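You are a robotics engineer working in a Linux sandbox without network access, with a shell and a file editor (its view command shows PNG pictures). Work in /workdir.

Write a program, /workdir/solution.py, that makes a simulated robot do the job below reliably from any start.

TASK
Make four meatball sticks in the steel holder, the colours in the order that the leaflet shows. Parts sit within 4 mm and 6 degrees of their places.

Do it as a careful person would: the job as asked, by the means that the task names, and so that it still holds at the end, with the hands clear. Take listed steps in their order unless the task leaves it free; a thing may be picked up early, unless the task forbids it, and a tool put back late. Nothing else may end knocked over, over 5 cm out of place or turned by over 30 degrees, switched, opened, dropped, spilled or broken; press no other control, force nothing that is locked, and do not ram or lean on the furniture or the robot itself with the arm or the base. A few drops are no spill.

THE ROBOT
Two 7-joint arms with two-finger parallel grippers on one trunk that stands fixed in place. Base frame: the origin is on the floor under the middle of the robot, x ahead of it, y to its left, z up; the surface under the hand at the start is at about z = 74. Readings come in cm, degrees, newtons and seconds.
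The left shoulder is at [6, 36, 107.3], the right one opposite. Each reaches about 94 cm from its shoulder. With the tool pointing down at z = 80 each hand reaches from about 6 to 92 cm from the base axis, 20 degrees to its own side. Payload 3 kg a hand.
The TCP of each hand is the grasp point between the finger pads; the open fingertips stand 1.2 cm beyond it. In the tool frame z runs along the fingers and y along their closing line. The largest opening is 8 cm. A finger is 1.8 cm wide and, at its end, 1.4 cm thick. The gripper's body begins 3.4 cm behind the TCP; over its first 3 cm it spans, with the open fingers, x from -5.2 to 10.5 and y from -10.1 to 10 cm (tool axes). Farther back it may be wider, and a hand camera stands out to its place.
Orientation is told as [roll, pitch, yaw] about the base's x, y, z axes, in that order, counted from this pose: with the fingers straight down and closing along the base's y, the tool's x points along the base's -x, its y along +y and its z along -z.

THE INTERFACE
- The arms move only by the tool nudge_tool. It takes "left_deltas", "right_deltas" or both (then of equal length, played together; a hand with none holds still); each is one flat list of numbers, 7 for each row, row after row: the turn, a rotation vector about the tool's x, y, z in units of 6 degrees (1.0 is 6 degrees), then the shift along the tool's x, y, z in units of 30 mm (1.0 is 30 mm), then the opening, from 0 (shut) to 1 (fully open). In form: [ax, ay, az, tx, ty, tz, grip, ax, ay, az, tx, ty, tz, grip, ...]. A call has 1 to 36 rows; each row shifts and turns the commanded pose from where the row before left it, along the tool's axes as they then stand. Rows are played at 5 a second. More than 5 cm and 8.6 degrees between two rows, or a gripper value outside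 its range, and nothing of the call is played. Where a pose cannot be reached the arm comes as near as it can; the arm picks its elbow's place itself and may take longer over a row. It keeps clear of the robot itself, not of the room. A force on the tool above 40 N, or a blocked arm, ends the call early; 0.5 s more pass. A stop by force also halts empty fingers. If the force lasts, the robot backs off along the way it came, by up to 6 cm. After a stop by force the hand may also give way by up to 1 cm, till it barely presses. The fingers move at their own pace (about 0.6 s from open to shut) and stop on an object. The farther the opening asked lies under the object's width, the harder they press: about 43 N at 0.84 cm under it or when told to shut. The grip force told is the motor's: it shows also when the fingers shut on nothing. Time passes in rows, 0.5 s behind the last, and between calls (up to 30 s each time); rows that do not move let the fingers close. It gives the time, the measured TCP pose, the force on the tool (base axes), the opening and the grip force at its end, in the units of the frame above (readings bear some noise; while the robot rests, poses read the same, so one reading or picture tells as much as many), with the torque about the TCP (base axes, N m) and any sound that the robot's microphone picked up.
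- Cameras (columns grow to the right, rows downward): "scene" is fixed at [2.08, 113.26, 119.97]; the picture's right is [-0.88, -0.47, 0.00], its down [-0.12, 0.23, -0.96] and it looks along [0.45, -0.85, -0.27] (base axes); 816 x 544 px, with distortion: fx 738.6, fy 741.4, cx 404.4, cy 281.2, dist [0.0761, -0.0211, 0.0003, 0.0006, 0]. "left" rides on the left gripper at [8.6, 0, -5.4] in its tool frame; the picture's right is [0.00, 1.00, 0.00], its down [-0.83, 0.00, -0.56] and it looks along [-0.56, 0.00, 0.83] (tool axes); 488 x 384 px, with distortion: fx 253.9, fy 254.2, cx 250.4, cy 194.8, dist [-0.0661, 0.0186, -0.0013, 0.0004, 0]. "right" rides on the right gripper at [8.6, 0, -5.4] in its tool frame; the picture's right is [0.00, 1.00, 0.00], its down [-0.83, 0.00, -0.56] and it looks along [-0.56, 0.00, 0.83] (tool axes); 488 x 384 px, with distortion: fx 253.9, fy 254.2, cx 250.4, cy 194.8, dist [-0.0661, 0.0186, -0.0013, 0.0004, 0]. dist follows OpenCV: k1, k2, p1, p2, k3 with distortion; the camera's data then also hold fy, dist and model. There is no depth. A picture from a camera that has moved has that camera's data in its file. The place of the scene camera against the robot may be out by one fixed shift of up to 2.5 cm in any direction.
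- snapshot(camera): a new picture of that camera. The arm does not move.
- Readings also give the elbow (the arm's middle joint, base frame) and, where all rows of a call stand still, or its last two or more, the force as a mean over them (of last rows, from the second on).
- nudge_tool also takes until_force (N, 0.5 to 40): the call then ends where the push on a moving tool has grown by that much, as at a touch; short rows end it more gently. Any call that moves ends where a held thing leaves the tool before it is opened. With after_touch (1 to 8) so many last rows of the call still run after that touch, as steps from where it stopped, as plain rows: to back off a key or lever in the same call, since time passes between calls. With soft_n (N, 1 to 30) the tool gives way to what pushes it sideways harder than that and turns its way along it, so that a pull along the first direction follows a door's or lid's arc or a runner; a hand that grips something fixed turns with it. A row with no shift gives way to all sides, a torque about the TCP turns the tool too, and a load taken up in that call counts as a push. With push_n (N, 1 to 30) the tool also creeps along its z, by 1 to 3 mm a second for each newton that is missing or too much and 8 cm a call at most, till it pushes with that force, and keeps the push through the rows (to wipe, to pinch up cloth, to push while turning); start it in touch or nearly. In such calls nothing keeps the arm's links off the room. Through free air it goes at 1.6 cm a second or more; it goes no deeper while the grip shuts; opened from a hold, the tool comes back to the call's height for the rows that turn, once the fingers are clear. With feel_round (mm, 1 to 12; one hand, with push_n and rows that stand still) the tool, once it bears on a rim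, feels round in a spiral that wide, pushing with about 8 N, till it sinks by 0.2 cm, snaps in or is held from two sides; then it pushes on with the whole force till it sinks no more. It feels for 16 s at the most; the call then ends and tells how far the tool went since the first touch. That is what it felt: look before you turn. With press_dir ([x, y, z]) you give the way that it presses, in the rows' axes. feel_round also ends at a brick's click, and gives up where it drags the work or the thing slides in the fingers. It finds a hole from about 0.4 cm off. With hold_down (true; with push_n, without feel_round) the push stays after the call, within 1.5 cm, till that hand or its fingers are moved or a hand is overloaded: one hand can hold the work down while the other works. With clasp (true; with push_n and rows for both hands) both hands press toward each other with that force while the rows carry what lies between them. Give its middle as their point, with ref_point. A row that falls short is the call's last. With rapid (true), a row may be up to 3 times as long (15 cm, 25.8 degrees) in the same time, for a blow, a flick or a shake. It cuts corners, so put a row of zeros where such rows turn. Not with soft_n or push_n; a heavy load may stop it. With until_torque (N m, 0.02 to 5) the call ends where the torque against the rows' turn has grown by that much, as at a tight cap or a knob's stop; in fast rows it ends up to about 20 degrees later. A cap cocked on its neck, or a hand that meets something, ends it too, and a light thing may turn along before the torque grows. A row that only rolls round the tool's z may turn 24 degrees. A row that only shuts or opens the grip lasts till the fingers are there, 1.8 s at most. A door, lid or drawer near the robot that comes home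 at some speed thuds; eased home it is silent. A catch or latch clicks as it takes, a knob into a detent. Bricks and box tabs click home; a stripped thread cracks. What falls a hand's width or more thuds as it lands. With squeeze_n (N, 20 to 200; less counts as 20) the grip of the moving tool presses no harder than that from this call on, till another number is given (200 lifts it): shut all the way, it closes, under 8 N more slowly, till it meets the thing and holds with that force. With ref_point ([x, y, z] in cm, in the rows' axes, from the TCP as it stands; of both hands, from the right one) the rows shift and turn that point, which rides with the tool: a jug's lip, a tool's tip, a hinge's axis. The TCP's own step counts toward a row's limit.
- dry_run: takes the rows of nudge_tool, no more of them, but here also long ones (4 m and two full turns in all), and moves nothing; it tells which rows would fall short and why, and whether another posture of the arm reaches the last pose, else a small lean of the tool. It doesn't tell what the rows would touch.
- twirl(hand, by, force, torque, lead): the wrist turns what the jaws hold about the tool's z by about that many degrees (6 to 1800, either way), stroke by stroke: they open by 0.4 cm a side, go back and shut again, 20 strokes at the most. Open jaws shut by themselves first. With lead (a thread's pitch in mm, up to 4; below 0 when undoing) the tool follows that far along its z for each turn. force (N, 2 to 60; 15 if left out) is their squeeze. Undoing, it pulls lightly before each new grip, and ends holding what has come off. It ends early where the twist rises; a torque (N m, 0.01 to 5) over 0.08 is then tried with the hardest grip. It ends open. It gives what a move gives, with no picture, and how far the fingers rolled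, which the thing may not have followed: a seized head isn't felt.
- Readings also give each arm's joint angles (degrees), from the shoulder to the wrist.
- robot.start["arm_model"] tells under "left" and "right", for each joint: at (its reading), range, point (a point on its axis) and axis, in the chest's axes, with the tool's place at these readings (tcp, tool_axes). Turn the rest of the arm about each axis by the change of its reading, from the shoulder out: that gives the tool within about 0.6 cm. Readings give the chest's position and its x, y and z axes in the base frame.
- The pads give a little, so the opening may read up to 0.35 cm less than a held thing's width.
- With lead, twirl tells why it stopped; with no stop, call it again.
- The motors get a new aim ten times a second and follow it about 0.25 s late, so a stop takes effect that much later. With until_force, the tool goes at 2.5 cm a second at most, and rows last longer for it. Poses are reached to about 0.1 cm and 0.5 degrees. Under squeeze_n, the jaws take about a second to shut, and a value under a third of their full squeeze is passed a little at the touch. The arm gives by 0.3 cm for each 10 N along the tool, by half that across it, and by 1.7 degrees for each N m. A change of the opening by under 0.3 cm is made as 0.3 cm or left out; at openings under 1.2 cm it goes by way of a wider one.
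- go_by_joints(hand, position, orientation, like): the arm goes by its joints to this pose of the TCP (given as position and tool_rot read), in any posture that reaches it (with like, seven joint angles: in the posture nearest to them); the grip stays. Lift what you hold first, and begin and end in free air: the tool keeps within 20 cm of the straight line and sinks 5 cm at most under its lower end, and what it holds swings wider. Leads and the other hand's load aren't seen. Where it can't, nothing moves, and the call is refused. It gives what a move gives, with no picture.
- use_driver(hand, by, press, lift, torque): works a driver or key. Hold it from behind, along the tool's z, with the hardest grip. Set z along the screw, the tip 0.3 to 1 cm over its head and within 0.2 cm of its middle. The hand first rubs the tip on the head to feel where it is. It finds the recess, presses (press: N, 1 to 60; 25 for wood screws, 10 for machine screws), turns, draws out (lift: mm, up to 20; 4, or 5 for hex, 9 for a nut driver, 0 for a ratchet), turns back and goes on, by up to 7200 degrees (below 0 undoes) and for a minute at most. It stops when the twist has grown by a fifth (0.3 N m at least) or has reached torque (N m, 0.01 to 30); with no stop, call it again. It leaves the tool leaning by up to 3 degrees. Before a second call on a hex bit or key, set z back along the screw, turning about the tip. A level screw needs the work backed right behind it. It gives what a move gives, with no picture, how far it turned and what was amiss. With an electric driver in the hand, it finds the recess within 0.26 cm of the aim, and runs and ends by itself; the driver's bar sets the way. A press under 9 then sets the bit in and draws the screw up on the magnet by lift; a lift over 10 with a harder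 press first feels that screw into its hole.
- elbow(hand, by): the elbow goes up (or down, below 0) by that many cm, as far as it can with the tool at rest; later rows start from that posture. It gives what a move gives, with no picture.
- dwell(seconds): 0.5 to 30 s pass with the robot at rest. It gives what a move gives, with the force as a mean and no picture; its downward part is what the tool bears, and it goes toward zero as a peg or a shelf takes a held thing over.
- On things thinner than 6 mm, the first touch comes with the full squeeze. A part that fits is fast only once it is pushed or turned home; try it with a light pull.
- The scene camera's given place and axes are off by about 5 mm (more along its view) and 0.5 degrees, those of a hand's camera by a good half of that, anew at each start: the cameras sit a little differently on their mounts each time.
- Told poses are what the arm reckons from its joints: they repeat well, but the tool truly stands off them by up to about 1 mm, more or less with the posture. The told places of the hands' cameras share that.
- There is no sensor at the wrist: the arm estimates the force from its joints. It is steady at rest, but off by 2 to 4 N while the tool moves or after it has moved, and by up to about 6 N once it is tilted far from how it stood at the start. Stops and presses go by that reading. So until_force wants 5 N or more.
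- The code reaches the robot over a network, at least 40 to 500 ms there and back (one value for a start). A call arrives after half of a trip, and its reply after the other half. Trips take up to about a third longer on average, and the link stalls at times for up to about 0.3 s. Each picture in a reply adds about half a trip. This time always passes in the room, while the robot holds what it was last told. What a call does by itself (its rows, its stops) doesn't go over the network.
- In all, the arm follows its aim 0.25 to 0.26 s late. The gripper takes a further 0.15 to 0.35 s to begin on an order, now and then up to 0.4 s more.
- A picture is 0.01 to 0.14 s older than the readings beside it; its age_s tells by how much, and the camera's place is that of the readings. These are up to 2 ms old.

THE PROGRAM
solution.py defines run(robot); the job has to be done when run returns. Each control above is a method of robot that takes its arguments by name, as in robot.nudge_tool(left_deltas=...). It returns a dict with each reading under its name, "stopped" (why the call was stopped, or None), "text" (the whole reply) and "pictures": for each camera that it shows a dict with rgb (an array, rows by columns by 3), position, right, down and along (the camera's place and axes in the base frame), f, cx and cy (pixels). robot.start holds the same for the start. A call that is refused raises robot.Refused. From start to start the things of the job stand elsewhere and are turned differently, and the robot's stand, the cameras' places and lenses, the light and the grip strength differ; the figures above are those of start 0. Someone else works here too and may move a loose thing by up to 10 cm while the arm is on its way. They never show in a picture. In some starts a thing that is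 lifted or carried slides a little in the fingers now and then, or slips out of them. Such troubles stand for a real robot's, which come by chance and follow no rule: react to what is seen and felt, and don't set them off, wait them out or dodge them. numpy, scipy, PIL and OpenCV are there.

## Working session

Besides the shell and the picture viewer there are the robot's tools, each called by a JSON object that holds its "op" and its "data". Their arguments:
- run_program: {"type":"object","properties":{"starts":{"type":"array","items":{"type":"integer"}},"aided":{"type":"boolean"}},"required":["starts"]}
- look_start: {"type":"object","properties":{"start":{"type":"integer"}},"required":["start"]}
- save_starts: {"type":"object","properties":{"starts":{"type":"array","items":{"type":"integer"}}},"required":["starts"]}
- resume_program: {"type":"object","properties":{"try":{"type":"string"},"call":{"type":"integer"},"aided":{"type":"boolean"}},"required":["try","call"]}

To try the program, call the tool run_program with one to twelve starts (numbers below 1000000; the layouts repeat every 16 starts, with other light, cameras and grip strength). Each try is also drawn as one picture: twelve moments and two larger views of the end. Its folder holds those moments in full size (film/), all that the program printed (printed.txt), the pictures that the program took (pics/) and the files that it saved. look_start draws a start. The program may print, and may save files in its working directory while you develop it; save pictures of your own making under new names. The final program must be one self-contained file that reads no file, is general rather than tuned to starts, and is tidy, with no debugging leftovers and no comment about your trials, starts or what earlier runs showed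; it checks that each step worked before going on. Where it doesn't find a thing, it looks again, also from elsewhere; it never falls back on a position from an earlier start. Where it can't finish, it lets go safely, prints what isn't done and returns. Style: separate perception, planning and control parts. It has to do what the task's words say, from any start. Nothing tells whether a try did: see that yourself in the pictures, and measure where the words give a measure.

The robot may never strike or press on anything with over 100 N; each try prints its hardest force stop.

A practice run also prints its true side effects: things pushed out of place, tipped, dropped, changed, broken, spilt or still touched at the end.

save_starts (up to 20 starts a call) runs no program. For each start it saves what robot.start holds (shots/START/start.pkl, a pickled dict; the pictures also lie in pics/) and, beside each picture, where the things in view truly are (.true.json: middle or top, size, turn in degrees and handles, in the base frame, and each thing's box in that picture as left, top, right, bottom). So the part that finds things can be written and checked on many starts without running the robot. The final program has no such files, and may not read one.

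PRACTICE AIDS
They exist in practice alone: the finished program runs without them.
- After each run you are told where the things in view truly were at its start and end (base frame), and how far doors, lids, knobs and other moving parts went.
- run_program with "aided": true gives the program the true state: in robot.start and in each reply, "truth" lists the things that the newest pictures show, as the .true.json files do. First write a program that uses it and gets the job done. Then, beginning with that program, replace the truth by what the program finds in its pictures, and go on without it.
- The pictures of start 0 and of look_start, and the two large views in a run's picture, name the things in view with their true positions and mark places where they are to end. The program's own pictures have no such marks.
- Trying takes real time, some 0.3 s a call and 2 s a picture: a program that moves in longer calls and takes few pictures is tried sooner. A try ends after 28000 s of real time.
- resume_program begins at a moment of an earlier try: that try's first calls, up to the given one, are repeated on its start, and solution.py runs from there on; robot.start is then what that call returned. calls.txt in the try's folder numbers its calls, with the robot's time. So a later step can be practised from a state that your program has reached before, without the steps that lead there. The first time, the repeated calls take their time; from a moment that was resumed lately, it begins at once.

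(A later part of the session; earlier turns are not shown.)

```bash
cd /workdir && cat src/i_plan.py
```

```text
# ======================================================================================
# Planning: where the hand fits, which arm does what, and by which way
# ======================================================================================

BALL_GRIP = np.array([0.0, 0.0, 0.55])      # a held ball's centre, in the tool's frame
BALL_OPENING, STICK_OPENING = 4.6, 2.6
STICK_GRIP = 12.5                           # from the foot
HOVER = 7.0
YAWS, PITCHES = range(-195, 196, 15), (0, -10, -20, 10, 20, 30, 40, 50, 60)
UPRIGHT = 16.0                              # a ball tilted more than this is first stood up
URGENCY = 85.0                              # so much cost is accepted to take a fallen stick first
DETOUR = 45.0                               # the cost of putting a part down to take it anew
TIGHT = 75.0                                # a ball whose grip costs more is first pushed into the open
YAW_RANGE = {"left": (-190, 100), "right": (-100, 190)}     # about the bearing from the shoulder
PARK = {"left": make_pose([42, 45, 104]), "right": make_pose([42, -45, 104])}


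def spheres(start, end, radius, spacing=1.0):
    count = int(np.linalg.norm(np.subtract(end, start)) / spacing) + 2
    return np.c_[np.linspace(start, end, count), np.full(count, radius)]


def obstacles(scene, spare=()):
    """All that the hand must miss, as rows of x, y, z, radius; but for the spared things."""
    holder, tray, z = scene.holder, scene.tray, scene.table_z
    parts = [[[*ball.centre, BALL_RADIUS]] for ball in scene.balls if ball not in spare]
    parts += [spheres(foot + 0.6 * UP, foot + 1.3 * UP, 1.0) for foot in scene.stands]
    parts += [spheres(s.foot, s.at(STICK_LENGTH - 0.3), 0.35, 0.7)
              for s in scene.known_sticks if s not in spare]
    for index, stack in enumerate(scene.stacks):
        heights = [PLATE_TOP + 0.8, SOCKET_TOP - 0.8]
        parts.append(spheres(*(socket_place(holder, index, h) for h in heights), 1.15))
        parts += [[[*socket_place(holder, index, layer_height(k)), 1.6]] for k in range(len(stack))]
    for frame, level in ((holder, z + PLATE_TOP), (tray, z + TRAY_RIM)):
        corners = Frame(np.r_[frame.origin[:2], level - 0.3], frame.yaw, frame.half - 0.3).corners
        parts += [spheres(a, b, 0.3, 0.8) for a, b in zip(corners, np.roll(corners, 1, axis=0))]
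    parts.append(spheres(*holder.outer([[12.8, -2.7, 3.2], [12.8, 2.7, 3.2]]), 0.4))
    width = scene.leaflet.half[0]
    for height in np.arange(0, 28, 2.0):
        depth = -height * np.tan(LEAFLET_LEAN)
        corners = scene.leaflet.outer([[-width, -16, height], [-width, depth, height],
                                       [width, depth, height], [width, -16, height]])
        parts += [spheres(a, b, 0.5, 2.5) for a, b in zip(corners, corners[1:])]
    for depth in (0, 6, 12, 18):
        parts.append(spheres([scene.back + depth, -70, z + SHELF_HEIGHT + 0.5],
                             [scene.back + depth, 70, z + SHELF_HEIGHT + 0.5], 0.5, 5.0))
    return np.concatenate(parts)


def hand_boxes(opening, held=None):
    """Body, camera, wrist, fingers and the part they hold, as low and high corners in the tool's frame."""
    boxes = [((-2.5, -10.3, -6.5), (2.5, 10.3, -3.4)), ((-3.1, -10.3, -10), (3.1, 10.3, -6.5)),
             ((-5.2, -3, -8.4), (0, 3, -4.2)), ((0, -1.5, -9.5), (10.6, 1.5, -4.2)),
             ((-4.7, -10.3, -15), (4.7, 10.3, -10)), ((-5.2, -5.5, -29), (5.2, 5.5, -15))]
    for thickness, low, high in ((1.45, -0.5, 1.2), (1.9, -1.0, -0.5), (2.35, -1.6, -1.0), (2.9, -3.4, -1.6)):
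        inner, outer = opening / 2, opening / 2 + thickness
        boxes += [((-0.9, inner, low), (0.9, outer, high)), ((-0.9, -outer, low), (0.9, -inner, high))]
    if isinstance(held, Ball):
        boxes.append((held.centre - BALL_HALF, held.centre + BALL_HALF))
    elif isinstance(held, Stick):
        boxes += [(point - 0.3, point + 0.3) for point in held.at(np.linspace(0, STICK_LENGTH, 10))]
    return np.array(boxes, float)


def wrist_joint(side, pose):
    """The place of the arm's last joint but one, which stands off the tool's axis toward the shoulder."""
    tool_z = axes_of(pose)[:, 2]
    wrist = pose[:3] - 20.7 * tool_z
    line = SHOULDER[side] - wrist
    return wrist + 8.8 * unit(line - (line @ tool_z) * tool_z)


def clearances(poses, boxes, things):
    """For each pose, the least gap between the hand, with either arm's wrist, and the things; up to 5 cm."""
    gaps = []
    for pose in poses:
        local = (things[:, :3] - pose[:3]) @ axes_of(pose)
        near = ((local > boxes[:, 0].min(0) - 7) & (local < boxes[:, 1].max(0) + 7)).all(1)
        beyond = np.maximum(boxes[:, None, 0] - local[near], local[near] - boxes[:, None, 1])
        distance = np.linalg.norm(np.maximum(beyond, 0), axis=2) + np.minimum(beyond.max(2), 0)
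        to_wrist = cdist([wrist_joint(side, pose) for side in SHOULDER], things[:, :3]) - things[:, 3] - 6.5
        gaps.append((distance - things[near, 3]).min(initial=min(to_wrist.min(), 5.0)))
    return np.array(gaps)


def over_ground(scene, pose, boxes):
    """How high the hand's lowest part is over the table, the tray or the plate."""
    corners = np.concatenate([box_corners(*box) for box in boxes]) @ axes_of(pose).T + pose[:3]
    return (corners[:, 2] - scene.ground(corners)).min()


def crowding(gaps):
    """The cost of passing this near to things."""
    return 4 * np.maximum(2.0 - gaps, 0) ** 2 + 150 * np.maximum(0.3 - gaps, 0)


def strain(side, pose):
    """The cost of a pose for the arm's joints; infinite where it is out of reach."""
    stretch = np.linalg.norm(wrist_joint(side, pose) - SHOULDER[side])
    twist = pose[5] - bearing(pose[:3] - SHOULDER[side])
    if not (28 < stretch < 71 and YAW_RANGE[side][0] < twist < YAW_RANGE[side][1]):
        return np.inf
    return 0.6 * max(stretch - 66, 0) ** 2 + 0.03 * abs(pose[5]) + 0.15 * abs(pose[4])


def wariness(scene, pose):
    """The cost of a pose like those from which something failed."""
    return 25 * sum(np.linalg.norm(pose[:3] - other[:3]) < 4 and np.abs(pose[3:] - other[3:]).max() < 25
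                    for other in scene.mishaps)


def pose_holding(point, grip, yaw, pitch):
    """The pose that brings a point of the tool's frame to a point of the base frame."""
    pose = make_pose(point, yaw, pitch)
    return shifted(pose, -axes_of(pose) @ grip)


def ranked_poses(scene, side, point, grip, yaws, pitches, opening, spare=(), rises=(0, 3.5, HOVER)):
    """(cost, pose) for the ways in which a hand can come straight down on a point, best first."""
    things, boxes, ranked = obstacles(scene, spare), hand_boxes(opening), []
    for yaw, pitch in itertools.product(yaws, pitches):
        pose = pose_holding(point, grip, yaw, pitch)
        cost = max(strain(side, pose), strain(side, shifted(pose, rises[-1] * UP))) + wariness(scene, pose)
        lift = max(0.3 - over_ground(scene, pose, boxes), 0) if np.isfinite(cost) else np.inf
        if lift < 0.3:
            gap = clearances([shifted(pose, (lift + rise) * UP) for rise in rises], boxes, things).min()
            if gap > -0.5:
                ranked.append((cost + crowding(gap), shifted(pose, lift * UP)))
    return sorted(ranked, key=lambda entry: entry[0])


def socket_poses(scene, side, index, pitches):
    """(cost, pose) for working over a socket's stick, with room to look at it from both sides."""
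    tip = socket_place(scene.holder, index, BORE_BOTTOM + STICK_LENGTH)
    ranked = ranked_poses(scene, side, tip, np.zeros(3), range(-45, 46, 15), pitches, BALL_OPENING,
                          spare=scene.seated.values(), rises=(0, 5))
    ranked = [(cost + max(strain(side, look) for look in stereo_poses(tip, pose)), pose) for cost, pose in ranked]
    return sorted((entry for entry in ranked if np.isfinite(entry[0])), key=lambda entry: entry[0])


def stereo_poses(point, pose):
    """Two poses, turned like the given one, that show a stick's top from either side."""
    return [pose_holding(point, np.array([0, aside, 5.0]), pose[5], pose[4]) for aside in (3.2, -3.2)]


def between(start, end, step, turn):
    """The poses, from after the start to the end, of steps of at most this length and this many degrees."""
    lengths = np.linalg.norm((end - start).reshape(2, 3), axis=1)
    return np.linspace(start, end, int(max(*np.ceil(lengths / [step, turn]), 1)) + 1)[1:]


def way_points(scene, side, pose):
    """Poses by which the hand may leave or reach a pose: drawn back, raised, or leaning less or more."""
    xs = {min(pose[0], scene.back - gap) for gap in (-50, 7, 10, 14)}
    zs = {max(pose[2], scene.table_z + level) for level in (0, 18.5, 21, 32)}
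    pitches = {pose[4], *(pitch for pitch in (-20, 0, 20) if abs(pitch - pose[4]) > 2)}
    poses = [make_pose([x, pose[1], z], pose[5], pitch) for x, z, pitch in itertools.product(xs, zs, pitches)]
    return [p for p in poses if np.abs(p - pose).max() > 1.5 and np.isfinite(strain(side, p))]


def routes(scene, side, start, goal, boxes, slack=0.15):
    """Ways from pose to pose as lists of poses, best first; none is tighter than its own ends, but for a slack.

    A leg between two way points is checked only once it lies on the shortest way left.
    """
    things = obstacles(scene)
    start_gap, goal_gap = clearances([start, goal], boxes, things)
    least_gap = min(start_gap, max(goal_gap, -0.5), 0.5) - slack
    nodes = np.array([start, goal, *way_points(scene, side, start), *way_points(scene, side, goal)])
    nodes = nodes[(np.arange(len(nodes)) < 2) | (clearances(nodes, boxes, things) > least_gap)]
    costs, checked = cdist(nodes[:, :3], nodes[:, :3]) + cdist(nodes[:, 3:], nodes[:, 3:]) / 5 + 2, set()
    while True:
        totals, before = dijkstra(costs, indices=0, return_predecessors=True)
        if np.isinf(totals[1]):
            return
        path = [1]
        while path[0] != 0:
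            path.insert(0, before[path[0]])
        pairs = list(zip(path, path[1:]))
        if checked.issuperset(pairs):
            yield list(nodes[path[1:]])
            costs[max(pairs, key=lambda pair: costs[pair])] = np.inf
        for a, b in set(pairs) - checked:
            gaps = clearances(between(nodes[a], nodes[b], 1.0, 4.0), boxes, things)
            costs[a, b] += crowding(gaps).sum() if gaps.min() > least_gap else np.inf
            checked.add((a, b))


def free_spot(scene, near_y):
    """A place on the table before the tray, with room round it, that both arms reach."""
    front = scene.tray.origin[0] - scene.tray.half[1]
    spots = np.array([[front - gap, y, scene.table_z] for gap in (6, 9, 12) for y in range(-20, 21, 2)])
    others = np.array([b.centre for b in scene.balls] + [s.at(d) for s in scene.sticks for d in (0, 7, 14)]
                      + [scene.tray.origin])
    room = np.linalg.norm(spots[:, None, :2] - others[:, :2], axis=2).min(1)
    merit = np.minimum(room, 13) + 0.2 * (front - spots[:, 0]) - 0.1 * np.abs(spots[:, 1] - near_y)
    return spots[merit.argmax()]


@dataclass
class Plan:
    """Which hand takes a part in which pose, and its pose over the socket (None: not in one go)."""
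    cost: float
    part: object
    side: str
    pick: np.ndarray
    place: np.ndarray = None


@dataclass
class Push(Plan):
    """A stroke from the pose of the pick to that of the place, which should bring a ball to a goal."""
    goal: np.ndarray = None


def cheapest(plans):
    return min(filter(None, plans), key=lambda plan: plan.cost, default=None)


def mismatch(y, ys, socket_y, socket_ys):
    """The cost of taking the part at y for this socket; parts and sockets pair off from left to right."""
    return 40 * abs(np.mean(np.less(ys, y)) + 0.5 / len(ys)
                    - np.mean(np.less(socket_ys, socket_y)) - 0.5 / len(socket_ys))


def deliveries(scene, part, side, picks, index):
    """Plans that take a part in these poses to a socket, with the pitch kept so that it stays upright."""
    places = socket_poses(scene, side, index, [p for p in PITCHES if abs(p) <= 20])
    for cost, pick in picks:
        fitting = [(c, pose) for c, pose in places if pose[4] == pick[4]]
        extra, place = fitting[0] if fitting else (DETOUR, None)
        yield Plan(cost + extra, part, side, pick, place)


def plan_standing_stick(scene, index, busy_side):
    socket_ys = [socket_place(scene.holder, k, 0)[1] for k in range(STICKS) if k not in scene.seated]
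    plans = []
    standing = [stick for stick in scene.sticks if not stick.fallen]
    for stick, side in itertools.product(standing, SHOULDER):
        picks = ranked_poses(scene, side, stick.at(STICK_GRIP), np.zeros(3), range(-45, 46, 15), (0, -10, -20),
                             STICK_OPENING, spare=[stick], rises=(0, 2.5, 5.5))
        extra = 4 * (side != busy_side) + mismatch(stick.foot[1], [s.foot[1] for s in standing],
                                                   socket_place(scene.holder, index, 0)[1], socket_ys)
        plans += deliveries(scene, stick, side, [(cost + extra, pose) for cost, pose in picks], index)
    return cheapest(plan for plan in plans if plan.place is not None)


def in_hand(pose, stick):
    """A stick in the frame of the tool, once the fingers have shut on it at this pose and brought it into line."""
    axes = axes_of(pose)
    station = (pose[:3] + 0.8 * axes[:, 2] - stick.foot) @ stick.axis
    grip, axis = (stick.at(station) - pose[:3]) @ axes * [1, 0, 1], unit(stick.axis @ axes * [1, 0, 1])
    return Stick(grip - station * axis, grip + (STICK_LENGTH - station) * axis)


def upright_pitch(held):
    """The tool's pitch at which a held stick stands upright."""
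    return np.degrees(np.arctan2(held.axis[0], -held.axis[2]))


def pinch_opening(stick, yaw):
    """The opening that passes over a fallen stick with the hand at this yaw, in line with it or askew."""
    return 2.0 + 2.0 * abs(np.tan(np.radians(yaw - bearing(stick.axis))))


def pinches(scene, stick, skews):
    """(cost, side, pose, distance from the foot) for the grips on a fallen stick with the fingers' very ends."""
    things = obstacles(scene, [stick])
    for skew, side, station, pitch in itertools.product(skews, SHOULDER, np.arange(1.0, 13.0, 1.4), range(-50, 51, 10)):
        yaws = bearing(stick.axis) + skew + np.arange(-360, 361, 180)
        corner, opening = np.array([-0.9 * np.sign(pitch), 0, 1.2]), pinch_opening(stick, yaws[0])
        point = stick.at(station)
        point[2] = max(point[2] - 0.5, scene.ground(point) + STICK_RADIUS) + 0.25
        for cost, pick in ranked_poses(scene, side, point, corner, yaws, [pitch], opening, spare=[stick]):
            gap = clearances([shifted(pick, -0.45 * UP)], hand_boxes(opening), things)[0]
            yield cost + crowding(gap) + abs(skew) * (0.6 + abs(pitch) / 20) + abs(station - 8), side, pick, station


def plan_fallen_stick(scene, stick, index):
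    """A grip from which a fallen stick can be erected in a socket, or else any; askew only if none is at ease."""
    plans = []
    for cost, side, pick, station in pinches(scene, stick, [0]):
        held, places = in_hand(pick, stick), []
        if index is not None and station > 7.5 and -85 < upright_pitch(held) < 20:
            bottom = socket_place(scene.holder, index, BORE_BOTTOM)
            places = ranked_poses(scene, side, bottom, held.foot, range(-30, 31, 15), [upright_pitch(held)],
                                  STICK_OPENING, spare=[stick], rises=(0, 2, 4.5))
        extra, place = places[0] if places else (DETOUR, None)
        plans.append(Plan(cost + extra - URGENCY, stick, side, pick, place))
    if all(plan.cost > DETOUR + 30 - URGENCY for plan in plans):
        plans += [Plan(cost + DETOUR - URGENCY, stick, side, pick)
                  for cost, side, pick, _ in pinches(scene, stick, (-45, -30, -15, 15, 30, 45))]
    return cheapest(plans)


def plan_lay_down(scene, side, held):
    """The pose in which a held stick is laid on a free place, as flat as can be and along the tray; or None."""
    spot, boxes, things, options = free_spot(scene, 0.0), hand_boxes(STICK_OPENING, held), obstacles(scene), []
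    corners = np.concatenate([box_corners(*box) for box in boxes])
    for yaw, pitch in itertools.product(YAWS, range(-50, 51, 5)):
        pose = pose_holding(spot, held.at(STICK_LENGTH / 2), yaw, pitch)
        pose[2] = spot[2] + 0.3 - (corners @ axes_of(pose)[2]).min()
        way = axes_of(pose) @ held.axis
        cost = strain(side, pose) + wariness(scene, pose) + 60 * abs(way[2]) + 20 * abs(way[0])
        if np.isfinite(cost):
            options.append((cost + crowding(clearances([pose], boxes, things)[0]), pose))
    return min(options, key=lambda entry: entry[0], default=(0, None))[1]


def plan_fallen_looks(scene, stick):
    """The hand and the two poses that show a fallen stick well from either side; or None."""
    aside = 4.0 * heading(bearing(stick.axis) + 90)
    options = []
    for side in SHOULDER:
        pair = [ranked_poses(scene, side, stick.at(STICK_LENGTH / 2) + way * aside, np.array([1.0, 0, 14.0]),
                             range(-90, 91, 30), range(-40, 21, 10), MAX_OPENING, rises=(0,)) for way in (1, -1)]
        options += [(cost + other_cost, side, [pose, other]) for (cost, pose), (other_cost, other)
                    in itertools.product(*pair) if (pose[3:] == other[3:]).all()]
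    return min(options, key=lambda entry: entry[0])[1:] if options else None


def ball_picks(scene, side, ball):
    return ranked_poses(scene, side, ball.centre, BALL_GRIP, YAWS, PITCHES, BALL_OPENING, spare=[ball])


def plan_ball(scene, order, index, busy_side):
    """The best way to get a ball of the next colour for a socket, or None."""
    colour = order[index][len(scene.stacks[index])]
    socket_ys = [socket_place(scene.holder, k, 0)[1] for k in range(STICKS)
                 for wanted in order[k][len(scene.stacks[k]):] if wanted == colour]
    balls = sorted((b for b in scene.balls if b.colour == colour), key=lambda b: -b.trust)[:len(socket_ys)]
    plans = []
    for ball, side in itertools.product(balls, SHOULDER):
        extra = 4 * (side != busy_side) + mismatch(ball.centre[1], [b.centre[1] for b in balls],
                                                   socket_place(scene.holder, index, 0)[1], socket_ys)
        picks = [(cost + extra, pose) for cost, pose in ball_picks(scene, side, ball)]
        plans += deliveries(scene, ball, side, picks, index)
    if all(plan.cost > TIGHT for plan in plans):
        plans += [plan_push(scene, ball) for ball in balls]
    return cheapest(plans)


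def grip_cost(scene, ball, centre):
    """The cost of the best grip on a ball if it lay at this centre; with none, more the nearer it is to the sockets."""
    costs = [cost for side in SHOULDER
             for cost, _ in ranked_poses(scene, side, centre, BALL_GRIP, YAWS, PITCHES, BALL_OPENING, [ball])]
    return min(costs, default=3 * TIGHT - 10 * abs(scene.holder.inner(centre)[1]))


def plan_push(scene, ball):
    """A level stroke of the shut fingers that frees a ball from a tight place; None if none is needed or helps."""
    tightness = grip_cost(scene, ball, ball.centre)
    if tightness < TIGHT:
        return None
    things, boxes, travels, strokes = obstacles(scene, [ball]), hand_boxes(0.0), np.arange(0, 6.1, 0.25), {}
    for angle, turn, side in itertools.product(range(0, 360, 15), (0, 90, 180, 270), SHOULDER):
        way, touch = heading(angle), BALL_RADIUS + (1.45 if turn % 180 else 0.8)
        track = ball.centre + travels[:, None] * way
        free = (np.linalg.norm(track[:, None] - things[:, :3], axis=2) - things[:, 3]).min(1) > BALL_HALF - 0.1
        yaws = [yaw for yaw in YAWS if (yaw + turn - angle) % 360 == 0 and free[:5].all()]
        pitches = [pitch for pitch in PITCHES if turn or pitch <= 20]
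        for cost, start in ranked_poses(scene, side, ball.centre - (touch + 0.6) * way, np.array([0, 0, 0.9]),
                                        yaws, pitches, 0.0, [ball]):
            poses = [shifted(start, (0.6 + travel) * way) for travel in travels]
            clear = free & (clearances(poses, boxes, things) > 0) & [strain(side, pose) < 25 for pose in poses]
            last = np.argmin(np.r_[clear, False]) - 1
            if last > 2 and over_ground(scene, poses[last], boxes) > 0.1:
                goal = np.r_[track[last, :2], scene.ground(track[last]) + BALL_HALF]
                strokes.setdefault(angle, []).append(Push(cost - 20 * travels[last], ball, side, start, poses[last], goal))
    pushes = []
    for push in map(cheapest, strokes.values()):
        left = grip_cost(scene, ball, push.goal)
        if left < tightness - 5:
            pushes.append(replace(push, cost=TIGHT + 0.1 * push.cost + 0.4 * left))
    return cheapest(pushes)


def plan_hole_look(scene, ball, eyes):
    """The plan from over whose grip the camera sees most of the sides that these eyes have not faced; or None."""
    axes = np.array([heading(angle) + rise * UP for angle in range(0, 360, 10) for rise in (0.1, 0.4, 1.0, 3.0)])

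    def faced(eye):
        return np.abs(unit(axes) @ unit(eye - ball.centre)) > 0.62

    unseen = ~np.any([faced(eye) for eye in eyes], axis=0)
    return cheapest(Plan(cost - 150 * faced(eye_of(pose))[unseen].sum() / max(unseen.sum(), 1),
                         ball, side, shifted(pose, -HOVER * UP))
                    for side in SHOULDER for cost, pose in
                    ranked_poses(scene, side, ball.centre + HOVER * UP, BALL_GRIP, YAWS, (0, -15, -30),
                                 BALL_OPENING, rises=(0,)))


def tilt_left(held_axis, pitch):
    """How far an axis that is fixed in the tool's frame leans with the tool at this pitch."""
    return tilt_of(axes_of(make_pose([0, 0, 0], 0, pitch)) @ held_axis)


def plan_turn(scene, ball):
    """The grip from which the hand can turn a lying ball most nearly upright."""
    def tilt_after(pose):
        return min(tilt_left(ball.axis @ axes_of(pose), pitch) for pitch in PITCHES)

    return cheapest(Plan(cost + 1.5 * tilt_after(pose), ball, side, pose)
                    for side in SHOULDER for cost, pose in ball_picks(scene, side, ball))


def plan_set_down(scene, side, ball):
    """The pose in which a held ball is stood on a free place, as upright as can be; or None."""
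    centre = free_spot(scene, 0.0) + (BALL_HALF + 0.1) * UP
    ranked = ranked_poses(scene, side, centre, ball.centre, YAWS, range(-20, 61, 5), BALL_OPENING)
    return min(ranked, key=lambda entry: entry[0] + 3 * tilt_left(ball.axis, entry[1][4]), default=(0, None))[1]


def lowest_pose(scene, pose):
    """The pose lowered until the hand's body is just over the tips of the seated sticks."""
    tips = np.array([[*stick.at(STICK_LENGTH - 0.3), 0.3] for stick in scene.seated.values()])
    column = [shifted(pose, -depth * UP) for depth in np.arange(0, 6, 0.05)]
    clear = clearances(column, hand_boxes(BALL_OPENING), tips) > 0.4
    return column[max(np.argmin(np.r_[clear, False]) - 1, 0)]


def within_reach(side, pose):
    """The pose, drawn toward the shoulder as far as the arm's length asks."""
    toward = unit((SHOULDER[side] - pose[:3]) * [1, 1, 0])
    options = (shifted(pose, toward * distance) for distance in range(25))
    return next((option for option in options if strain(side, option) < 15), pose)
```

```bash
cd /workdir && sed -n 1,290p src/k_job.py
```

```text
# ======================================================================================
# The job
# ======================================================================================

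OTHER_PLACES = np.array([[0, 0, 0], [-4, 5, 1], [-2, -5, 3], [-7, 0, -1], [1, 9, 0]], float)
MIDDLE_OF_REACH = (65.0, 0.0)
SIGN = {"left": 1, "right": -1}
ROUNDS, TRIES = 3, 8


class Unfinished(Exception):
    """The job cannot be taken further."""


class Job:
    def __init__(self, robot):
        self.robot = robot
        self.arms = {side: Arm(robot, side) for side in SHOULDER}
        self.arm = None             # the one at work; the other is parked
        self.scene = self.order = None
        self.holders = {}           # the holder as each hand's camera places it
        self.searches = 0
        self.given_up = {}          # for each kind of part, how many the last search did not find

    # ---- getting about ---------------------------------------------------------------

    def use(self, side):
        if self.arm is not self.arms[side]:
            self.park()
            self.arm = self.arms[side]
        return self.arm

    def park(self):
        if self.arm is not None:
            self.travel(PARK[self.arm.side])
            self.arm = None

    def ways_to(self, goal, opening=None, **options):
        """The few best ways for the working hand to a pose."""
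        arm = self.arm
        if self.scene is None:
            return iter([[goal]])
        boxes = hand_boxes(max(arm.width, opening or 0), arm.held)
        return itertools.islice(routes(self.scene, arm.side, arm.pose, goal, boxes, **options), 4)

    def travel(self, goal, opening=None):
        """Take the working hand to a pose by a way that is clear and in reach; if need be, in a new posture."""
        arm = self.arm
        way = next(filter(arm.can_go, self.ways_to(goal, opening)), None)
        if way is None:
            for way_out in self.ways_to(np.r_[PARK[arm.side][:3] + 6 * UP, arm.pose[3:]], slack=0.7):
                arm.unwind(*way_out)
                way = next(filter(arm.can_go, self.ways_to(goal, opening)), None)
                break
        if way is None:
            if self.scene:
                self.scene.mishaps.append(shifted(goal, -HOVER * UP))
            raise Setback(f"the {arm.side} hand has no way to {goal[:3].round()}")
        arm.move(*way, opening=opening)

    def look_from(self, side, origin, offset, pitch, shift):
        """A picture from a place given for the left hand, or from its mirror image for the right."""
        self.use(side)
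        pose = make_pose(origin + (offset + shift) * [1, SIGN[side], 1], 0, pitch)
        self.travel(within_reach(side, pose), MAX_OPENING)
        return self.arm.look()

    def sides(self):
        return sorted(self.arms, key=lambda side: self.arms[side] is not self.arm)

    # ---- finding things --------------------------------------------------------------

    def seek(self, what, find):
        """Look for something, from another place each time, until it is found."""
        for shift in OTHER_PLACES:
            try:
                found = find(shift)
            except Setback as setback:
                print(setback)
                continue
            if found is not None:
                return found
        raise Unfinished(f"{what} was not found")

    def overview(self, side, middle, shift):
        spots = [([-15.5, 24, 30], 25), ([1.5, 27, 26], 10), ([5, 34, 22], -10), ([-11.5, 4, 28], 20)]
        return [self.look_from(side, middle, np.array(offset), pitch, shift) for offset, pitch in spots]

    def holder_views(self, side, holder, shift):
        return [self.look_from(side, holder.origin, np.array([3, y, 22]), 5, shift) for y in (7, -2)]

    def get_bearings(self):
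        """Calibrate the cameras, find the tray, the holder and the parts, and read the leaflet."""
        pictures = self.robot.start["pictures"]
        rough = find_tray([View(pictures["scene"])] + [View(pictures[side], arm.width)
                                                       for side, arm in self.arms.items()], TABLE_Z)
        middle = np.r_[rough.origin[:2] if rough else MIDDLE_OF_REACH, TABLE_Z]
        for arm in self.arms.values():
            arm.move(PARK[arm.side])
        views, close_views = [], []

        def tray_and_holder(shift):
            for side in self.sides():
                fresh = self.overview(side, middle, shift)
                error, miss = calibrate_mount(fresh)
                if miss > 0.04:
                    return None
                self.arm.mount_error = error
                for view in fresh:
                    view.remount(error)
                views.extend(fresh)
            tray = find_tray(views, TABLE_Z)
            holder = tray and find_holder(views, tray, TABLE_Z)
            return holder and (tray, holder)

        def sockets(side, shift):
            close_views.extend(self.holder_views(side, holder, shift))
            return fit_holder(close_views[-2:], holder)

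        tray, holder = self.seek("the holder", tray_and_holder)
        self.holders = {side: self.seek("the sockets", partial(sockets, side)) for side in self.sides()}
        holder = Frame(np.mean([h.origin for h in self.holders.values()], axis=0),
                       np.mean([h.yaw for h in self.holders.values()]), PLATE_HALF)
        self.order, leaflet = self.seek("the leaflet's drawing", partial(self.read, tray, holder, []))
        self.scene = Scene(tray, holder, leaflet)
        self.scene.note_sticks(standing_sticks(close_views, tray, self.scene.table_z))
        self.scene.stands = [stick.foot for stick in self.scene.sticks]
        for view in views + close_views:
            self.scene.note_balls(view)

    def read(self, tray, holder, readings, shift):
        """The order of colours and the leaflet's place, once two readings agree; else None."""
        foot = np.array([tray.origin[0] + tray.half[1] + 4.5, holder.origin[1], holder.origin[2]])
        for side in self.sides():
            view = self.look_from(side, foot, np.array([-8.5, 7, 24]), -25, shift * [1, 0.7, 1])
            if reading := read_leaflet(view, foot):
                order, sighting = reading[0], (view.origin, reading[1])
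                for earlier_order, earlier_sighting in readings:
                    if earlier_order == order:
                        return order, locate_leaflet([earlier_sighting, sighting], holder.origin[2])
                readings.append((order, sighting))
        return None

    def search(self, enough=lambda: True):
        """Look the table over anew, from other places than last time, until enough is known."""
        scene, views = self.scene, []
        self.searches += 1
        shift = OTHER_PLACES[self.searches % len(OTHER_PLACES)]
        for side in self.sides():
            wide = self.overview(side, np.r_[scene.tray.origin[:2], scene.table_z], shift)
            rough = find_holder(wide, scene.tray, scene.table_z) or scene.holder
            close = self.holder_views(side, rough, shift)
            holder = fit_plate(close, rough)
            if holder and np.abs(holder.corners - self.holders[side].corners).max() > 0.4:
                print("the holder has been moved")
                self.holders = dict.fromkeys(self.holders, holder)
                scene.move_holder(holder)
            views += wide + close
            for view in wide + close:
                scene.note_balls(view)
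            if scene.sticks_missing:
                scene.note_sticks(standing_sticks(close, scene.tray, scene.table_z))
                scene.note_sticks(fallen_sticks(views, scene.known_sticks, scene.table_z))
            if holder and enough():
                return

    # ---- sticks ----------------------------------------------------------------------

    def measure_stick(self, stick, point, pose, **options):
        """A standing stick, fitted to two pictures taken beside a point of it; None if it isn't there."""
        views = []
        for look in sorted(stereo_poses(point, pose), key=lambda p: np.linalg.norm(p[:3] - self.arm.pose[:3])):
            if views:
                self.arm.move(look)
            else:
                self.travel(look, None if self.arm.held else STICK_OPENING)
            views.append(self.arm.look())
        fitted, shown = fit_stick(views, stick, **options)
        there = shown.min() > 0.4 and np.linalg.norm([fitted.foot - stick.foot, fitted.tip - stick.tip]) < 2.2
        return (fitted if there else None), views[-1]

    def measure_seated(self, index, pose):
        """The same for the stick in a socket, by its bare part."""
        upright = stick_in_socket(self.holders[self.arm.side], index)
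        bare = layer_height(len(self.scene.stacks[index])) - BALL_HALF - BORE_BOTTOM + 0.8
        return self.measure_stick(upright, upright.tip, pose, span=(bare, 13.2), foot_doubt=0.15)

    def seat_stick(self, index):
        """Put a stick into a socket, or else do what has to come first: find one, or lay one ready."""
        scene = self.scene
        if scene.sticks_missing > self.given_up[STICK] or not scene.sticks:
            self.search(lambda: not scene.sticks_missing)
            self.given_up[STICK] = scene.sticks_missing
        plans = [self.examine_fallen(stick, index) for stick in list(scene.sticks) if stick.fallen]
        plan = cheapest([*plans, plan_standing_stick(scene, index, self.arm and self.arm.side)])
        if plan is None:
            raise Setback("no stick is known that a hand can take")
        if plan.part.fallen:
            self.take_fallen(plan)
        else:
            self.take_standing(plan)
        if plan.place is None:
            self.lay_stick_down()
            return
        try:
            self.insert_stick(index, plan.place[5])
        except Setback as setback:
            print(setback)
            self.let_go()
        if not self.check_seat(index):
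            self.review(index)

    def take_standing(self, plan):
        arm = self.use(plan.side)
        stick, _ = self.measure_stick(plan.part, plan.part.at(STICK_GRIP), plan.pick)
        if stick is None:
            self.scene.sticks.remove(plan.part)
            raise Setback("a stick is not where it was")
        pick = pose_holding(stick.at(STICK_GRIP), np.zeros(3), plan.pick[5], plan.pick[4])
        arm.settle(shifted(pick, 3.2 * UP))
        self.grasp(pick, 2 * STICK_RADIUS)
        arm.held = in_hand(arm.pose, stick)
        arm.move(shifted(arm.pose, 3.5 * stick.axis))
        self.scene.sticks.remove(plan.part)

    def examine_fallen(self, stick, index):
        """Look closely at a fallen stick; gives the plan for taking it, if there is one."""
        scene, views = self.scene, []
        looks = plan_fallen_looks(scene, stick)
        if looks is None:
            return plan_fallen_stick(scene, stick, None)
        for pose in looks[1]:
            self.use(looks[0])
            self.travel(pose, MAX_OPENING)
            views.append(self.arm.look())
            scene.note_balls(views[-1])
        measured, point_known = measure_fallen(views, stick)
        if measured is None:
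            scene.sticks.remove(stick)
            scene.mishaps += looks[1]
            raise Setback("a fallen stick is not where it was")
        stick.foot, stick.tip = measured.foot, measured.tip
        return plan_fallen_stick(scene, stick, index if point_known else None)

    def take_fallen(self, plan):
        arm = self.use(plan.side)
        self.travel(shifted(plan.pick, HOVER * UP), pinch_opening(plan.part, plan.pick[5]))
        arm.settle(shifted(plan.pick, 1.5 * UP))
        self.grasp(shifted(plan.pick, -1.0 * UP), 2 * STICK_RADIUS, ground=1.0)
        self.scene.sticks.remove(plan.part)
        arm.held = in_hand(arm.pose, plan.part)
        arm.move(shifted(arm.pose, HOVER * UP))

    def grasp(self, pick, width, ground=0.0):
        """Come down to a pose, or to a touch within so much of it, and shut the fingers on a part of this width."""
        arm, above, opening = self.arm, self.arm.pose, self.arm.order
        if arm.feel_way(pick, force=7.0, step=0.3 if ground else 0.45) or arm.pose[2] < pick[2] + ground:
            arm.shut()
            if max(width - 0.65, 0.15) < arm.width < width + 0.15:
                return
            arm.open(opening)
        self.scene.mishaps.append(pick)
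        arm.move(shifted(above, 2 * UP))
        raise Setback("the fingers did not get hold of a part")

    def lay_stick_down(self):
        arm, held = self.arm, self.arm.held
        pose = plan_lay_down(self.scene, arm.side, held)
        if pose is None:
            raise Setback("there is no free place for a stick")
        self.travel(shifted(pose, HOVER * UP))
        arm.move(shifted(pose, 1.0 * UP))
        if not arm.feel_way(pose, force=5.0, step=0.3):
            arm.move(shifted(arm.pose, 0.25 * UP))
        ends = [np.r_[arm.from_tool(end)[:2], self.scene.table_z + STICK_RADIUS] for end in (held.foot, held.tip)]
        if abs(axes_of(arm.pose)[2] @ held.axis) < 0.3:
            self.scene.sticks.append(Stick(*ends))
        arm.open(STICK_OPENING)
        arm.move(shifted(arm.pose, HOVER * UP))

    def insert_stick(self, index, yaw):
        """Put the held stick into a socket, down to the bottom, and let go of it."""
        arm = self.arm
        mouth = socket_place(self.holders[arm.side], index, SOCKET_TOP)

        def with_foot_at(point):
            return pose_holding(point, arm.held.foot, yaw, upright_pitch(arm.held))
```

```bash
cd /workdir && sed -n 290,570p src/k_job.py; cat dev/u5.py dev/two.sh dev/tail.py dev/dropc.py
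```

```text
        self.travel(with_foot_at(mouth + 1.5 * UP))
        for aside in (0, 0, 0.35, -0.35, 0.7, -0.7):
            for _ in range(3):
                before, arm.held = arm.held, held_stick(arm.look(), arm.held)
                arm.settle(with_foot_at(mouth + 0.8 * UP + aside * heading(yaw)))
                if np.linalg.norm(arm.held.foot - before.foot) < 0.25:
                    break
            arm.feel_way(shifted(arm.pose, -4.6 * UP), force=6.0, step=0.3)
            height = arm.from_tool(arm.held.foot)[2] - mouth[2]
            if height < -2.0:
                arm.open(STICK_OPENING)
                arm.move(shifted(arm.pose, -5 * axes_of(arm.pose)[:, 2]))
                return
            if height > -0.1:
                arm.held = Stick(arm.held.at(-height), arm.held.at(STICK_LENGTH - height))
            arm.move(with_foot_at(mouth + 1.0 * UP))
        raise Setback("a stick did not go into its socket")

    def check_seat(self, index):
        """Whether a stick stands in a socket. One that stands too high counts as a loose one."""
        scene, side = self.scene, self.arm.side
        scene.seated[index] = stick_in_socket(self.holders[side], index)
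        for _, pose in socket_poses(scene, side, index, (0, -10, -20))[:5:4]:
            stick, view = self.measure_seated(index, pose)
            if stick is not None:
                break
        else:
            del scene.seated[index]
            return False
        raised = rise_of(view, stick)
        if raised > 0.6:
            del scene.seated[index]
            scene.sticks.append(Stick(stick.at(raised), stick.at(raised + STICK_LENGTH)))
            raise Setback("a stick is not home in its socket")
        scene.seated[index] = stick
        return True

    # ---- balls -----------------------------------------------------------------------

    def missing(self, colour):
        """How many more balls of a colour are needed than are known."""
        needed = sum(wanted[len(stack):].count(colour) for wanted, stack in zip(self.order, self.scene.stacks))
        return needed - sum(ball.colour == colour and ball.trust > 1.2 for ball in self.scene.balls)

    def add_ball(self, index):
        """Thread the next ball on a stick, or else do what has to come first: find, turn or pass one."""
        scene = self.scene
        layer = len(scene.stacks[index])
        colour = self.order[index][layer]
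        plan = plan_ball(scene, self.order, index, self.arm and self.arm.side)
        if plan is None or self.missing(colour) > self.given_up[colour]:
            self.search(lambda: self.missing(colour) <= 0)
            self.given_up[colour] = max(self.missing(colour), 0)
            return
        self.examine(plan)
        if plan.part.colour != colour:
            return
        if isinstance(plan, Push):
            self.push_free(plan.part)
            return
        if plan.part.axis is None or tilt_of(plan.part.axis) > UPRIGHT:
            self.stand_up(plan)
            return
        self.take_ball(plan, UP)
        if plan.place is None:
            self.set_ball_down()
            return
        try:
            self.thread_ball(index, plan.place)
        except Setback as setback:
            print(setback)
            self.let_go()
        if self.stack_reaches(index, layer):
            scene.stacks[index].append(colour)
        else:
            self.review(index)

    def examine(self, plan):
        """Look at a ball from over its planned grip, for its place, its colour and its hole."""
        arm, ball = self.use(plan.side), plan.part
        self.travel(shifted(plan.pick, HOVER * UP), BALL_OPENING)
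        view = arm.look()
        if ball not in self.scene.note_balls(view):
            self.scene.mishaps.append(plan.pick)
            raise Setback(f"a {ball.colour} is not where it was")
        axis = hole_axis(view, ball.centre)
        ball.axis = ball.axis if axis is None else axis

    def push_free(self, ball):
        """Push the ball just examined out of a place where the fingers cannot take it."""
        push = plan_push(self.scene, ball)
        if push is None:
            return
        arm, above = self.use(push.side), shifted(push.pick, HOVER * UP)
        self.travel(above, 0.0)
        arm.settle(above)
        if arm.feel_way(push.pick):
            arm.feel_way(push.place, step=0.3)
            ball.centre, ball.axis, ball.distance = push.goal, None, np.inf
            arm.move(push.pick)
        self.scene.mishaps.append(push.pick)
        arm.move(above)

    def take_ball(self, plan, axis):
        """Lift the ball just examined, whose hole is taken to run along this axis."""
        arm, scene, ball = self.arm, self.scene, plan.part
        pitch, yaw = plan.pick[4:]
        picks = ranked_poses(scene, arm.side, ball.centre, BALL_GRIP, [yaw], [pitch], BALL_OPENING, [ball])
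        if not picks:
            raise Setback(f"there is no room to take a {ball.colour} as planned")
        _, pick = picks[0]
        arm.settle(shifted(pick, HOVER * UP))
        ball.axis = None
        self.grasp(pick, 2 * BALL_RADIUS)
        scene.balls.remove(ball)
        arm.held = Ball(arm.to_tool(ball.centre) * [1, 0, 1], ball.colour, axis=axis @ axes_of(arm.pose))
        arm.move(shifted(arm.pose, HOVER * UP))

    def stand_up(self, plan):
        """Find a ball's hole by looking round it; if the ball lies, turn it and set it down."""
        scene, ball, eyes = self.scene, plan.part, [eye_of(self.arm.pose)]
        while ball.axis is None and len(eyes) < 5 and (look := plan_hole_look(scene, ball, eyes)):
            self.examine(look)
            eyes.append(eye_of(self.arm.pose))
        if ball.axis is not None:
            if tilt_of(ball.axis) < UPRIGHT:
                return
            plan = plan_turn(scene, ball) or plan
        self.examine(plan)
        self.take_ball(plan, UP if ball.axis is None else ball.axis)
        self.set_ball_down()

    def set_ball_down(self):
        arm, ball = self.arm, self.arm.held
        pose = plan_set_down(self.scene, arm.side, ball)
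        if pose is None:
            raise Setback("there is no free place for a ball")
        self.travel(shifted(pose, HOVER * UP))
        arm.settle(shifted(pose, 1.5 * UP))
        arm.feel_way(shifted(pose, -0.05 * UP), force=5.0, step=0.3)
        self.scene.balls.append(Ball(np.r_[arm.from_tool(ball.centre)[:2], self.scene.table_z + BALL_HALF], ball.colour))
        arm.open(BALL_OPENING)
        arm.move(shifted(arm.pose, HOVER * UP))

    def thread_ball(self, index, place):
        """Pass the held ball over a stick's tip and let it slide down.

        Once the tip is inside, the ball is let go even if it binds: lifting it would draw the stick.
        """
        arm, scene = self.arm, self.scene
        middle = socket_place(self.holders[arm.side], index, 0)[:2]
        for turn in (0, 0, 15, -15):
            pitch, yaw = place[4], place[5] + turn
            stick, view = self.measure_seated(index, make_pose(place[:3], yaw, pitch))
            if stick is None:
                continue
            scene.seated[index] = stick
            ball = arm.held = held_ball(view, arm.held)
            if tilt_left(ball.axis, pitch) > UPRIGHT:
                raise Setback(f"a {ball.colour} has turned in the fingers")
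            mouth = ball.centre + BALL_HALF * ball.axis * np.sign(ball.axis[2])
            over = pose_holding(stick.tip + 0.6 * UP, mouth, yaw, pitch)
            entered = pose_holding(stick.tip - 0.1 * UP, ball.centre, yaw, pitch)
            centred = pose_holding(np.r_[middle, stick.tip[2] - 0.6], ball.centre, yaw, pitch)
            arm.settle(shifted(over, 0.8 * UP))
            arm.feel_way(shifted(over, -1.2 * UP), entered, centred, lowest_pose(scene, centred))
            if arm.pose[2] < entered[2] + 0.2:
                arm.open(4.0)
                arm.move(shifted(arm.pose, 6.5 * UP))
                return
            arm.move(shifted(arm.pose, (over[2] + 1.0 - arm.pose[2]) * UP))
        raise Setback(f"a {arm.held.colour} did not go onto its stick")

    def stack_reaches(self, index, layer):
        """Whether a stick bears a ball in this layer, as seen from one place or another."""
        place = socket_place(self.holders[self.arm.side], index, layer_height(layer))
        for shift in OTHER_PLACES[:3]:
            self.travel(make_pose(np.r_[place[:2] + [-7, 0], self.scene.table_z + 20] + shift, 0, -10))
            if ball_shown_at(self.arm.look(), place):
                return True
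        return False

    # ---- the whole -------------------------------------------------------------------

    def attempt(self, step, index):
        try:
            step(index)
        except Setback as setback:
            print(setback)
            self.let_go()

    def persist(self, step, index, wanted):
        """Repeat a step as long as it is wanted, within reason."""
        for _ in range(TRIES):
            if wanted():
                self.attempt(step, index)

    def let_go(self):
        """Put down whatever the working hand holds: on a free place, or else right where it is."""
        arm = self.arm
        for last_try in (False, False, False, True):
            try:
                if arm is None or not arm.held:
                    return
                if last_try:
                    above = arm.pose
                    arm.feel_way(np.r_[above[:2], self.scene.table_z + 2.0, above[3:]], force=5.0)
                    arm.move(shifted(arm.pose, 0.25 * UP))
                    arm.open(BALL_OPENING)
                    arm.move(above)
                elif isinstance(arm.held, Ball):
                    self.set_ball_down()
                else:
                    self.lay_stick_down()
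            except Setback as setback:
                print(setback)

    def build(self):
        """Seat the sticks, then fill them layer by layer; what is lacking at the end is tried anew."""
        scene = self.scene
        for _ in range(ROUNDS):
            self.given_up = dict.fromkeys((PRAWN, FISH, BLACK, STICK), 0)
            for index in range(STICKS):
                self.persist(self.seat_stick, index, lambda: index not in scene.seated)
            for layer in range(LAYERS):
                for index in self.sweep():
                    self.persist(self.add_ball, index,
                                 lambda: index in scene.seated and len(scene.stacks[index]) == layer)
            for index in self.sweep():
                self.attempt(self.inspect, index)
            if not self.shortfalls():
                return

    def sweep(self):
        """The sockets, from the side of the working hand to the other."""
        sign = SIGN[self.sides()[0]]
        return sorted(range(STICKS), key=lambda index: -sign * socket_place(self.scene.holder, index, 0)[1])

    def inspect(self, index):
        """Look once more whether a socket's stick is full."""
        self.use(self.nearer_side(index))
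        if len(self.scene.stacks[index]) < LAYERS or not self.stack_reaches(index, LAYERS - 1):
            self.review(index)

    def review(self, index):
        """Something is amiss at a socket: see where the holder stands and what the socket really holds."""
        stack = self.scene.stacks[index]
        self.search()
        self.use(self.nearer_side(index))
        while len(stack) < LAYERS and self.stack_reaches(index, len(stack)):
            stack.append(self.order[index][len(stack)])
        while stack and not self.stack_reaches(index, len(stack) - 1):
            stack.pop()
        if len(stack) < LAYERS and not self.check_seat(index):
            raise Setback(f"no stick stands in socket {index + 1}")

    def nearer_side(self, index):
        return "left" if socket_place(self.scene.holder, index, 0)[1] > 0 else "right"

    def shortfalls(self):
        """What is not done, in words; sockets count from the red end."""
        if self.scene is None:
            return ["no stick is made"]
        lacking = [[STICK] * (index not in self.scene.seated) + wanted[len(self.scene.stacks[index]):]
                   for index, wanted in enumerate(self.order)]
        return [f"socket {index + 1} lacks: {', '.join(parts)}" for index, parts in enumerate(lacking) if parts]


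def run(robot):
    job = Job(robot)
    for steps in ([job.get_bearings, job.build], [job.let_go, job.park]):
        try:
            for step in steps:
                step()
        except (Unfinished, Setback, robot.Refused) as reason:
            print(reason)
    shortfalls = job.shortfalls()
    print("Not done: " + "; ".join(shortfalls) if shortfalls else "Done: four meatball sticks stand in the holder.")
exec(open('/workdir/dev/p3.py').read().rsplit('if __name__',1)[0])
if len(sys.argv)>2: exec(open(sys.argv[2]).read())
part=int(sys.argv[1]); rng=np.random.default_rng(3); cases=[]
for it in range(48):
    name=('012_start6','012_start10','012_start5')[it%3]; L=rng.integers(0,3); cut=rng.integers(0,4); n=[L+(k<cut) for k in range(4)][::rng.choice([1,-1])]
    while True:
        d=np.array([rng.uniform(-2.8,2.8),rng.uniform(-12,11.2)]); gap=d-[[0,y] for y in (-9.75,-3.25,3.25,9.75)]; r=np.linalg.norm(gap,axis=1); k=r.argmin()
        if r[k]<2.38: d+=gap[k]*(2.38/r[k]-1)
        if -12.8<d[1]<11.3: break
    cases.append((name,n,d))
ok=0
for name,n,d in cases[part::2]:
    sc=full(name,n); b=Ball(sc.holder.origin+[*d,3.5],FISH); sc.balls=[b]; t=time.time(); log=[]
    for k in range(4):
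        c=grip_cost(sc,b,b.centre); log.append('%s %.0f'%((b.centre-sc.holder.origin)[:2].round(1),c))
        if c<TIGHT: break
        p=plan_push(sc,b)
        if p is None: break
        log.append('<p%d y%d>'%(p.pick[4],p.pick[5])); g=p.goal.copy(); loc=sc.holder.inner(g)
        if 0<sc.holder.outside(g)<1.4:
            loc=loc.copy(); ax=(np.abs(loc[:2])-PLATE_HALF).argmax(); loc[ax]=np.sign(loc[ax])*(PLATE_HALF[ax]+1.6); g=sc.holder.outer(loc)
        b.centre=g
    good=c<150; ok+=good
    print('OK  ' if good else 'FAIL',name[4:],n,*log,'%.0fs'%(time.time()-t),flush=True)
print('ok',ok)
f=$1; shift; (python $f 0 "$@" > /tmp/o0.txt 2>&1 & python $f 1 "$@" > /tmp/o1.txt 2>&1; wait); cat /tmp/o0.txt /tmp/o1.txt | sed 's/np.int64//g' | sort


# ---- DEV ----
import builtins, pickle, time as _time, traceback
np.set_printoptions(suppress=True, precision=2, linewidth=220)
Slip = Setback
_OUT = open('out.txt', 'w'); _S = dict(t=0, n=0, truth=None, d=0, pic=0)
def _log(*a): builtins.print(*a, file=_OUT, flush=True)
def print(*a): _log('!!', *a); builtins.print(*a)
def _short(x):
    if isinstance(x, View): return 'V%d' % getattr(x, 'n', -1)
    if isinstance(x, (list, tuple)): return '(' + ', '.join(_short(i) for i in x) + ')'
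    if isinstance(x, Plan): return 'Plan(%.0f %s %s pick %s place %s)' % (x.cost, _short(x.part), x.side, x.pick, None if x.place is None else x.place[4:])
    if isinstance(x, Ball): return '%s@%s%s' % (x.colour[:5], x.centre, '' if x.axis is None else x.axis)
    if isinstance(x, Stick): return 'S%s>%s' % (x.foot, x.tip)
    if isinstance(x, (Job, Arm, Scene)): return ''
    if isinstance(x, float): return '%.2f' % x
    return str(x)
def _trace(owner, name, args=True):
    f = globals()[name] if owner is None else getattr(owner, name)
    def g(*a, **k):
        if owner is Job: _log('  ' * _S['d'] + '>', name, _short(a[1:]) if args else '', 't=%.0f' % _S['t'])
        _S['d'] += 1
        try: r = f(*a, **k)
        finally: _S['d'] -= 1
        if r is not None or owner is None: _log('  ' * _S['d'] + '=', name, _short(a) if args and owner is None else '', '->', _short(r))
        return r
    globals().__setitem__(name, g) if owner is None else setattr(owner, name, g)
for _n in 'seat_stick push_free add_ball examine stand_up set_ball_down thread_ball insert_stick stack_reaches search grasp let_go straighten inspect review take_standing take_fallen examine_fallen check_seat lay_stick_down'.split():
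    if hasattr(Job, _n): _trace(Job, _n)
for _n in 'plan_standing_stick plan_push plan_hole_look plan_ball plan_turn plan_set_down calibrate_mount fit_plate fit_holder locate_leaflet standing_sticks fallen_sticks plan_fallen_stick plan_lay_down plan_fallen_looks'.split():
    if _n in globals(): _trace(None, _n, False)
for _n in 'held_stick measure_fallen held_ball ball_shown_at hole_axis'.split(): _trace(None, _n)
_trace(Job, 'measure_stick', False); _trace(Job, 'take_ball', False)
_look = Arm.look
def _look2(s):
    v = _look(s); v.n = _S['n']; _VIEWS[v.n] = (s.side, v.opening, s.mount_error, _S['truth'])
    near = [(t['name'].split()[1], t['centre'], t['tilt']) for t in _S['truth'] or [] if np.linalg.norm((t['centre'] - v.tcp)[:2]) < 5]
    _log('  ' * _S['d'] + '  look V%d' % v.n, v.tcp, near); return v
Arm.look = _look2; _VIEWS = {}
class _Robot:
    def __init__(s, r): s.r = r; s.start = r.start; s.Refused = r.Refused
    def __getattr__(s, name):
        def call(**k):
            r = getattr(s.r, name)(**k); _S['n'] += 1; _S['t'] = r.get('time', _S['t']); _S['truth'] = r.get('truth', _S['truth'])
            heard = [l for l in r['text'].split('\n') if 'heard' in l or 'short' in l]
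            if name == 'nudge_tool':
                sd = 'left' if 'left_deltas' in k else 'right'
                _log('  ' * _S['d'] + '  #%d' % _S['n'], sd[0], len(k[sd + '_deltas']) // 7, 'F' if 'until_force' in k else '', r[sd + '_position'], r[sd + '_tool_rot'], 'w', r[sd + '_width'], r[sd + '_wrist_force'], (r['stopped'] or '')[:110], *heard)
            elif name == 'dry_run' and 'fall short' in r['text']: _log('  ' * _S['d'] + '  #%d DRY' % _S['n'], r['text'][:600].replace('\n', ' | '))
            elif heard: _log('  ' * _S['d'] + '  #%d' % _S['n'], name, *heard)
            return r
        return call
_run = run
def run(robot):
    t0 = _time.time()
    try: _run(_Robot(robot))
    except Exception: _log(traceback.format_exc()); raise
    finally:
        _log('FINAL', [(t['name'].split()[1], t['centre'], t['tilt']) for t in _S['truth'] or []])
        pickle.dump(_VIEWS, open('views.pkl', 'wb')); _log('real', _time.time() - t0, 'cpu', _time.process_time())


# ---- DEV: drop balls on purpose over the plate ----
_rng = np.random.default_rng(int(_time.time() * 1000) % 2 ** 31)
_thr = Job.thread_ball; _dropped = set()
def _thr2(s, index, place):
    key = (index, len(s.scene.stacks[index]))
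    if key not in _dropped and (key[0] + key[1]) % 2 == 0:
        _dropped.add(key)
        a = s.arm; p = stereo_poses(place[:3], place)[_rng.integers(2)]
        p[:2] += _rng.uniform(-1, 1, 2) * [2.0, 1.0]
        s.travel(p); a.open(3.6); s.robot.dwell(seconds=3); v = a.look()
        _log('DROP', p[:3] - s.scene.holder.origin, [(t['name'].split()[1], t['centre'] - s.scene.holder.origin, t['tilt']) for t in _S['truth'] if 'ball' in t['name'] and t['centre'][2] < 79 and abs(t['centre'][0] - s.scene.holder.origin[0]) < 7 and abs(t['centre'][1] - p[1]) < 10])
        raise Slip('drop')
    return _thr(s, index, place)
Job.thread_ball = _thr2
def print(*a): _log('!!', *a); str(a[0]).startswith(('Not', 'Done')) and builtins.print(*a)
```

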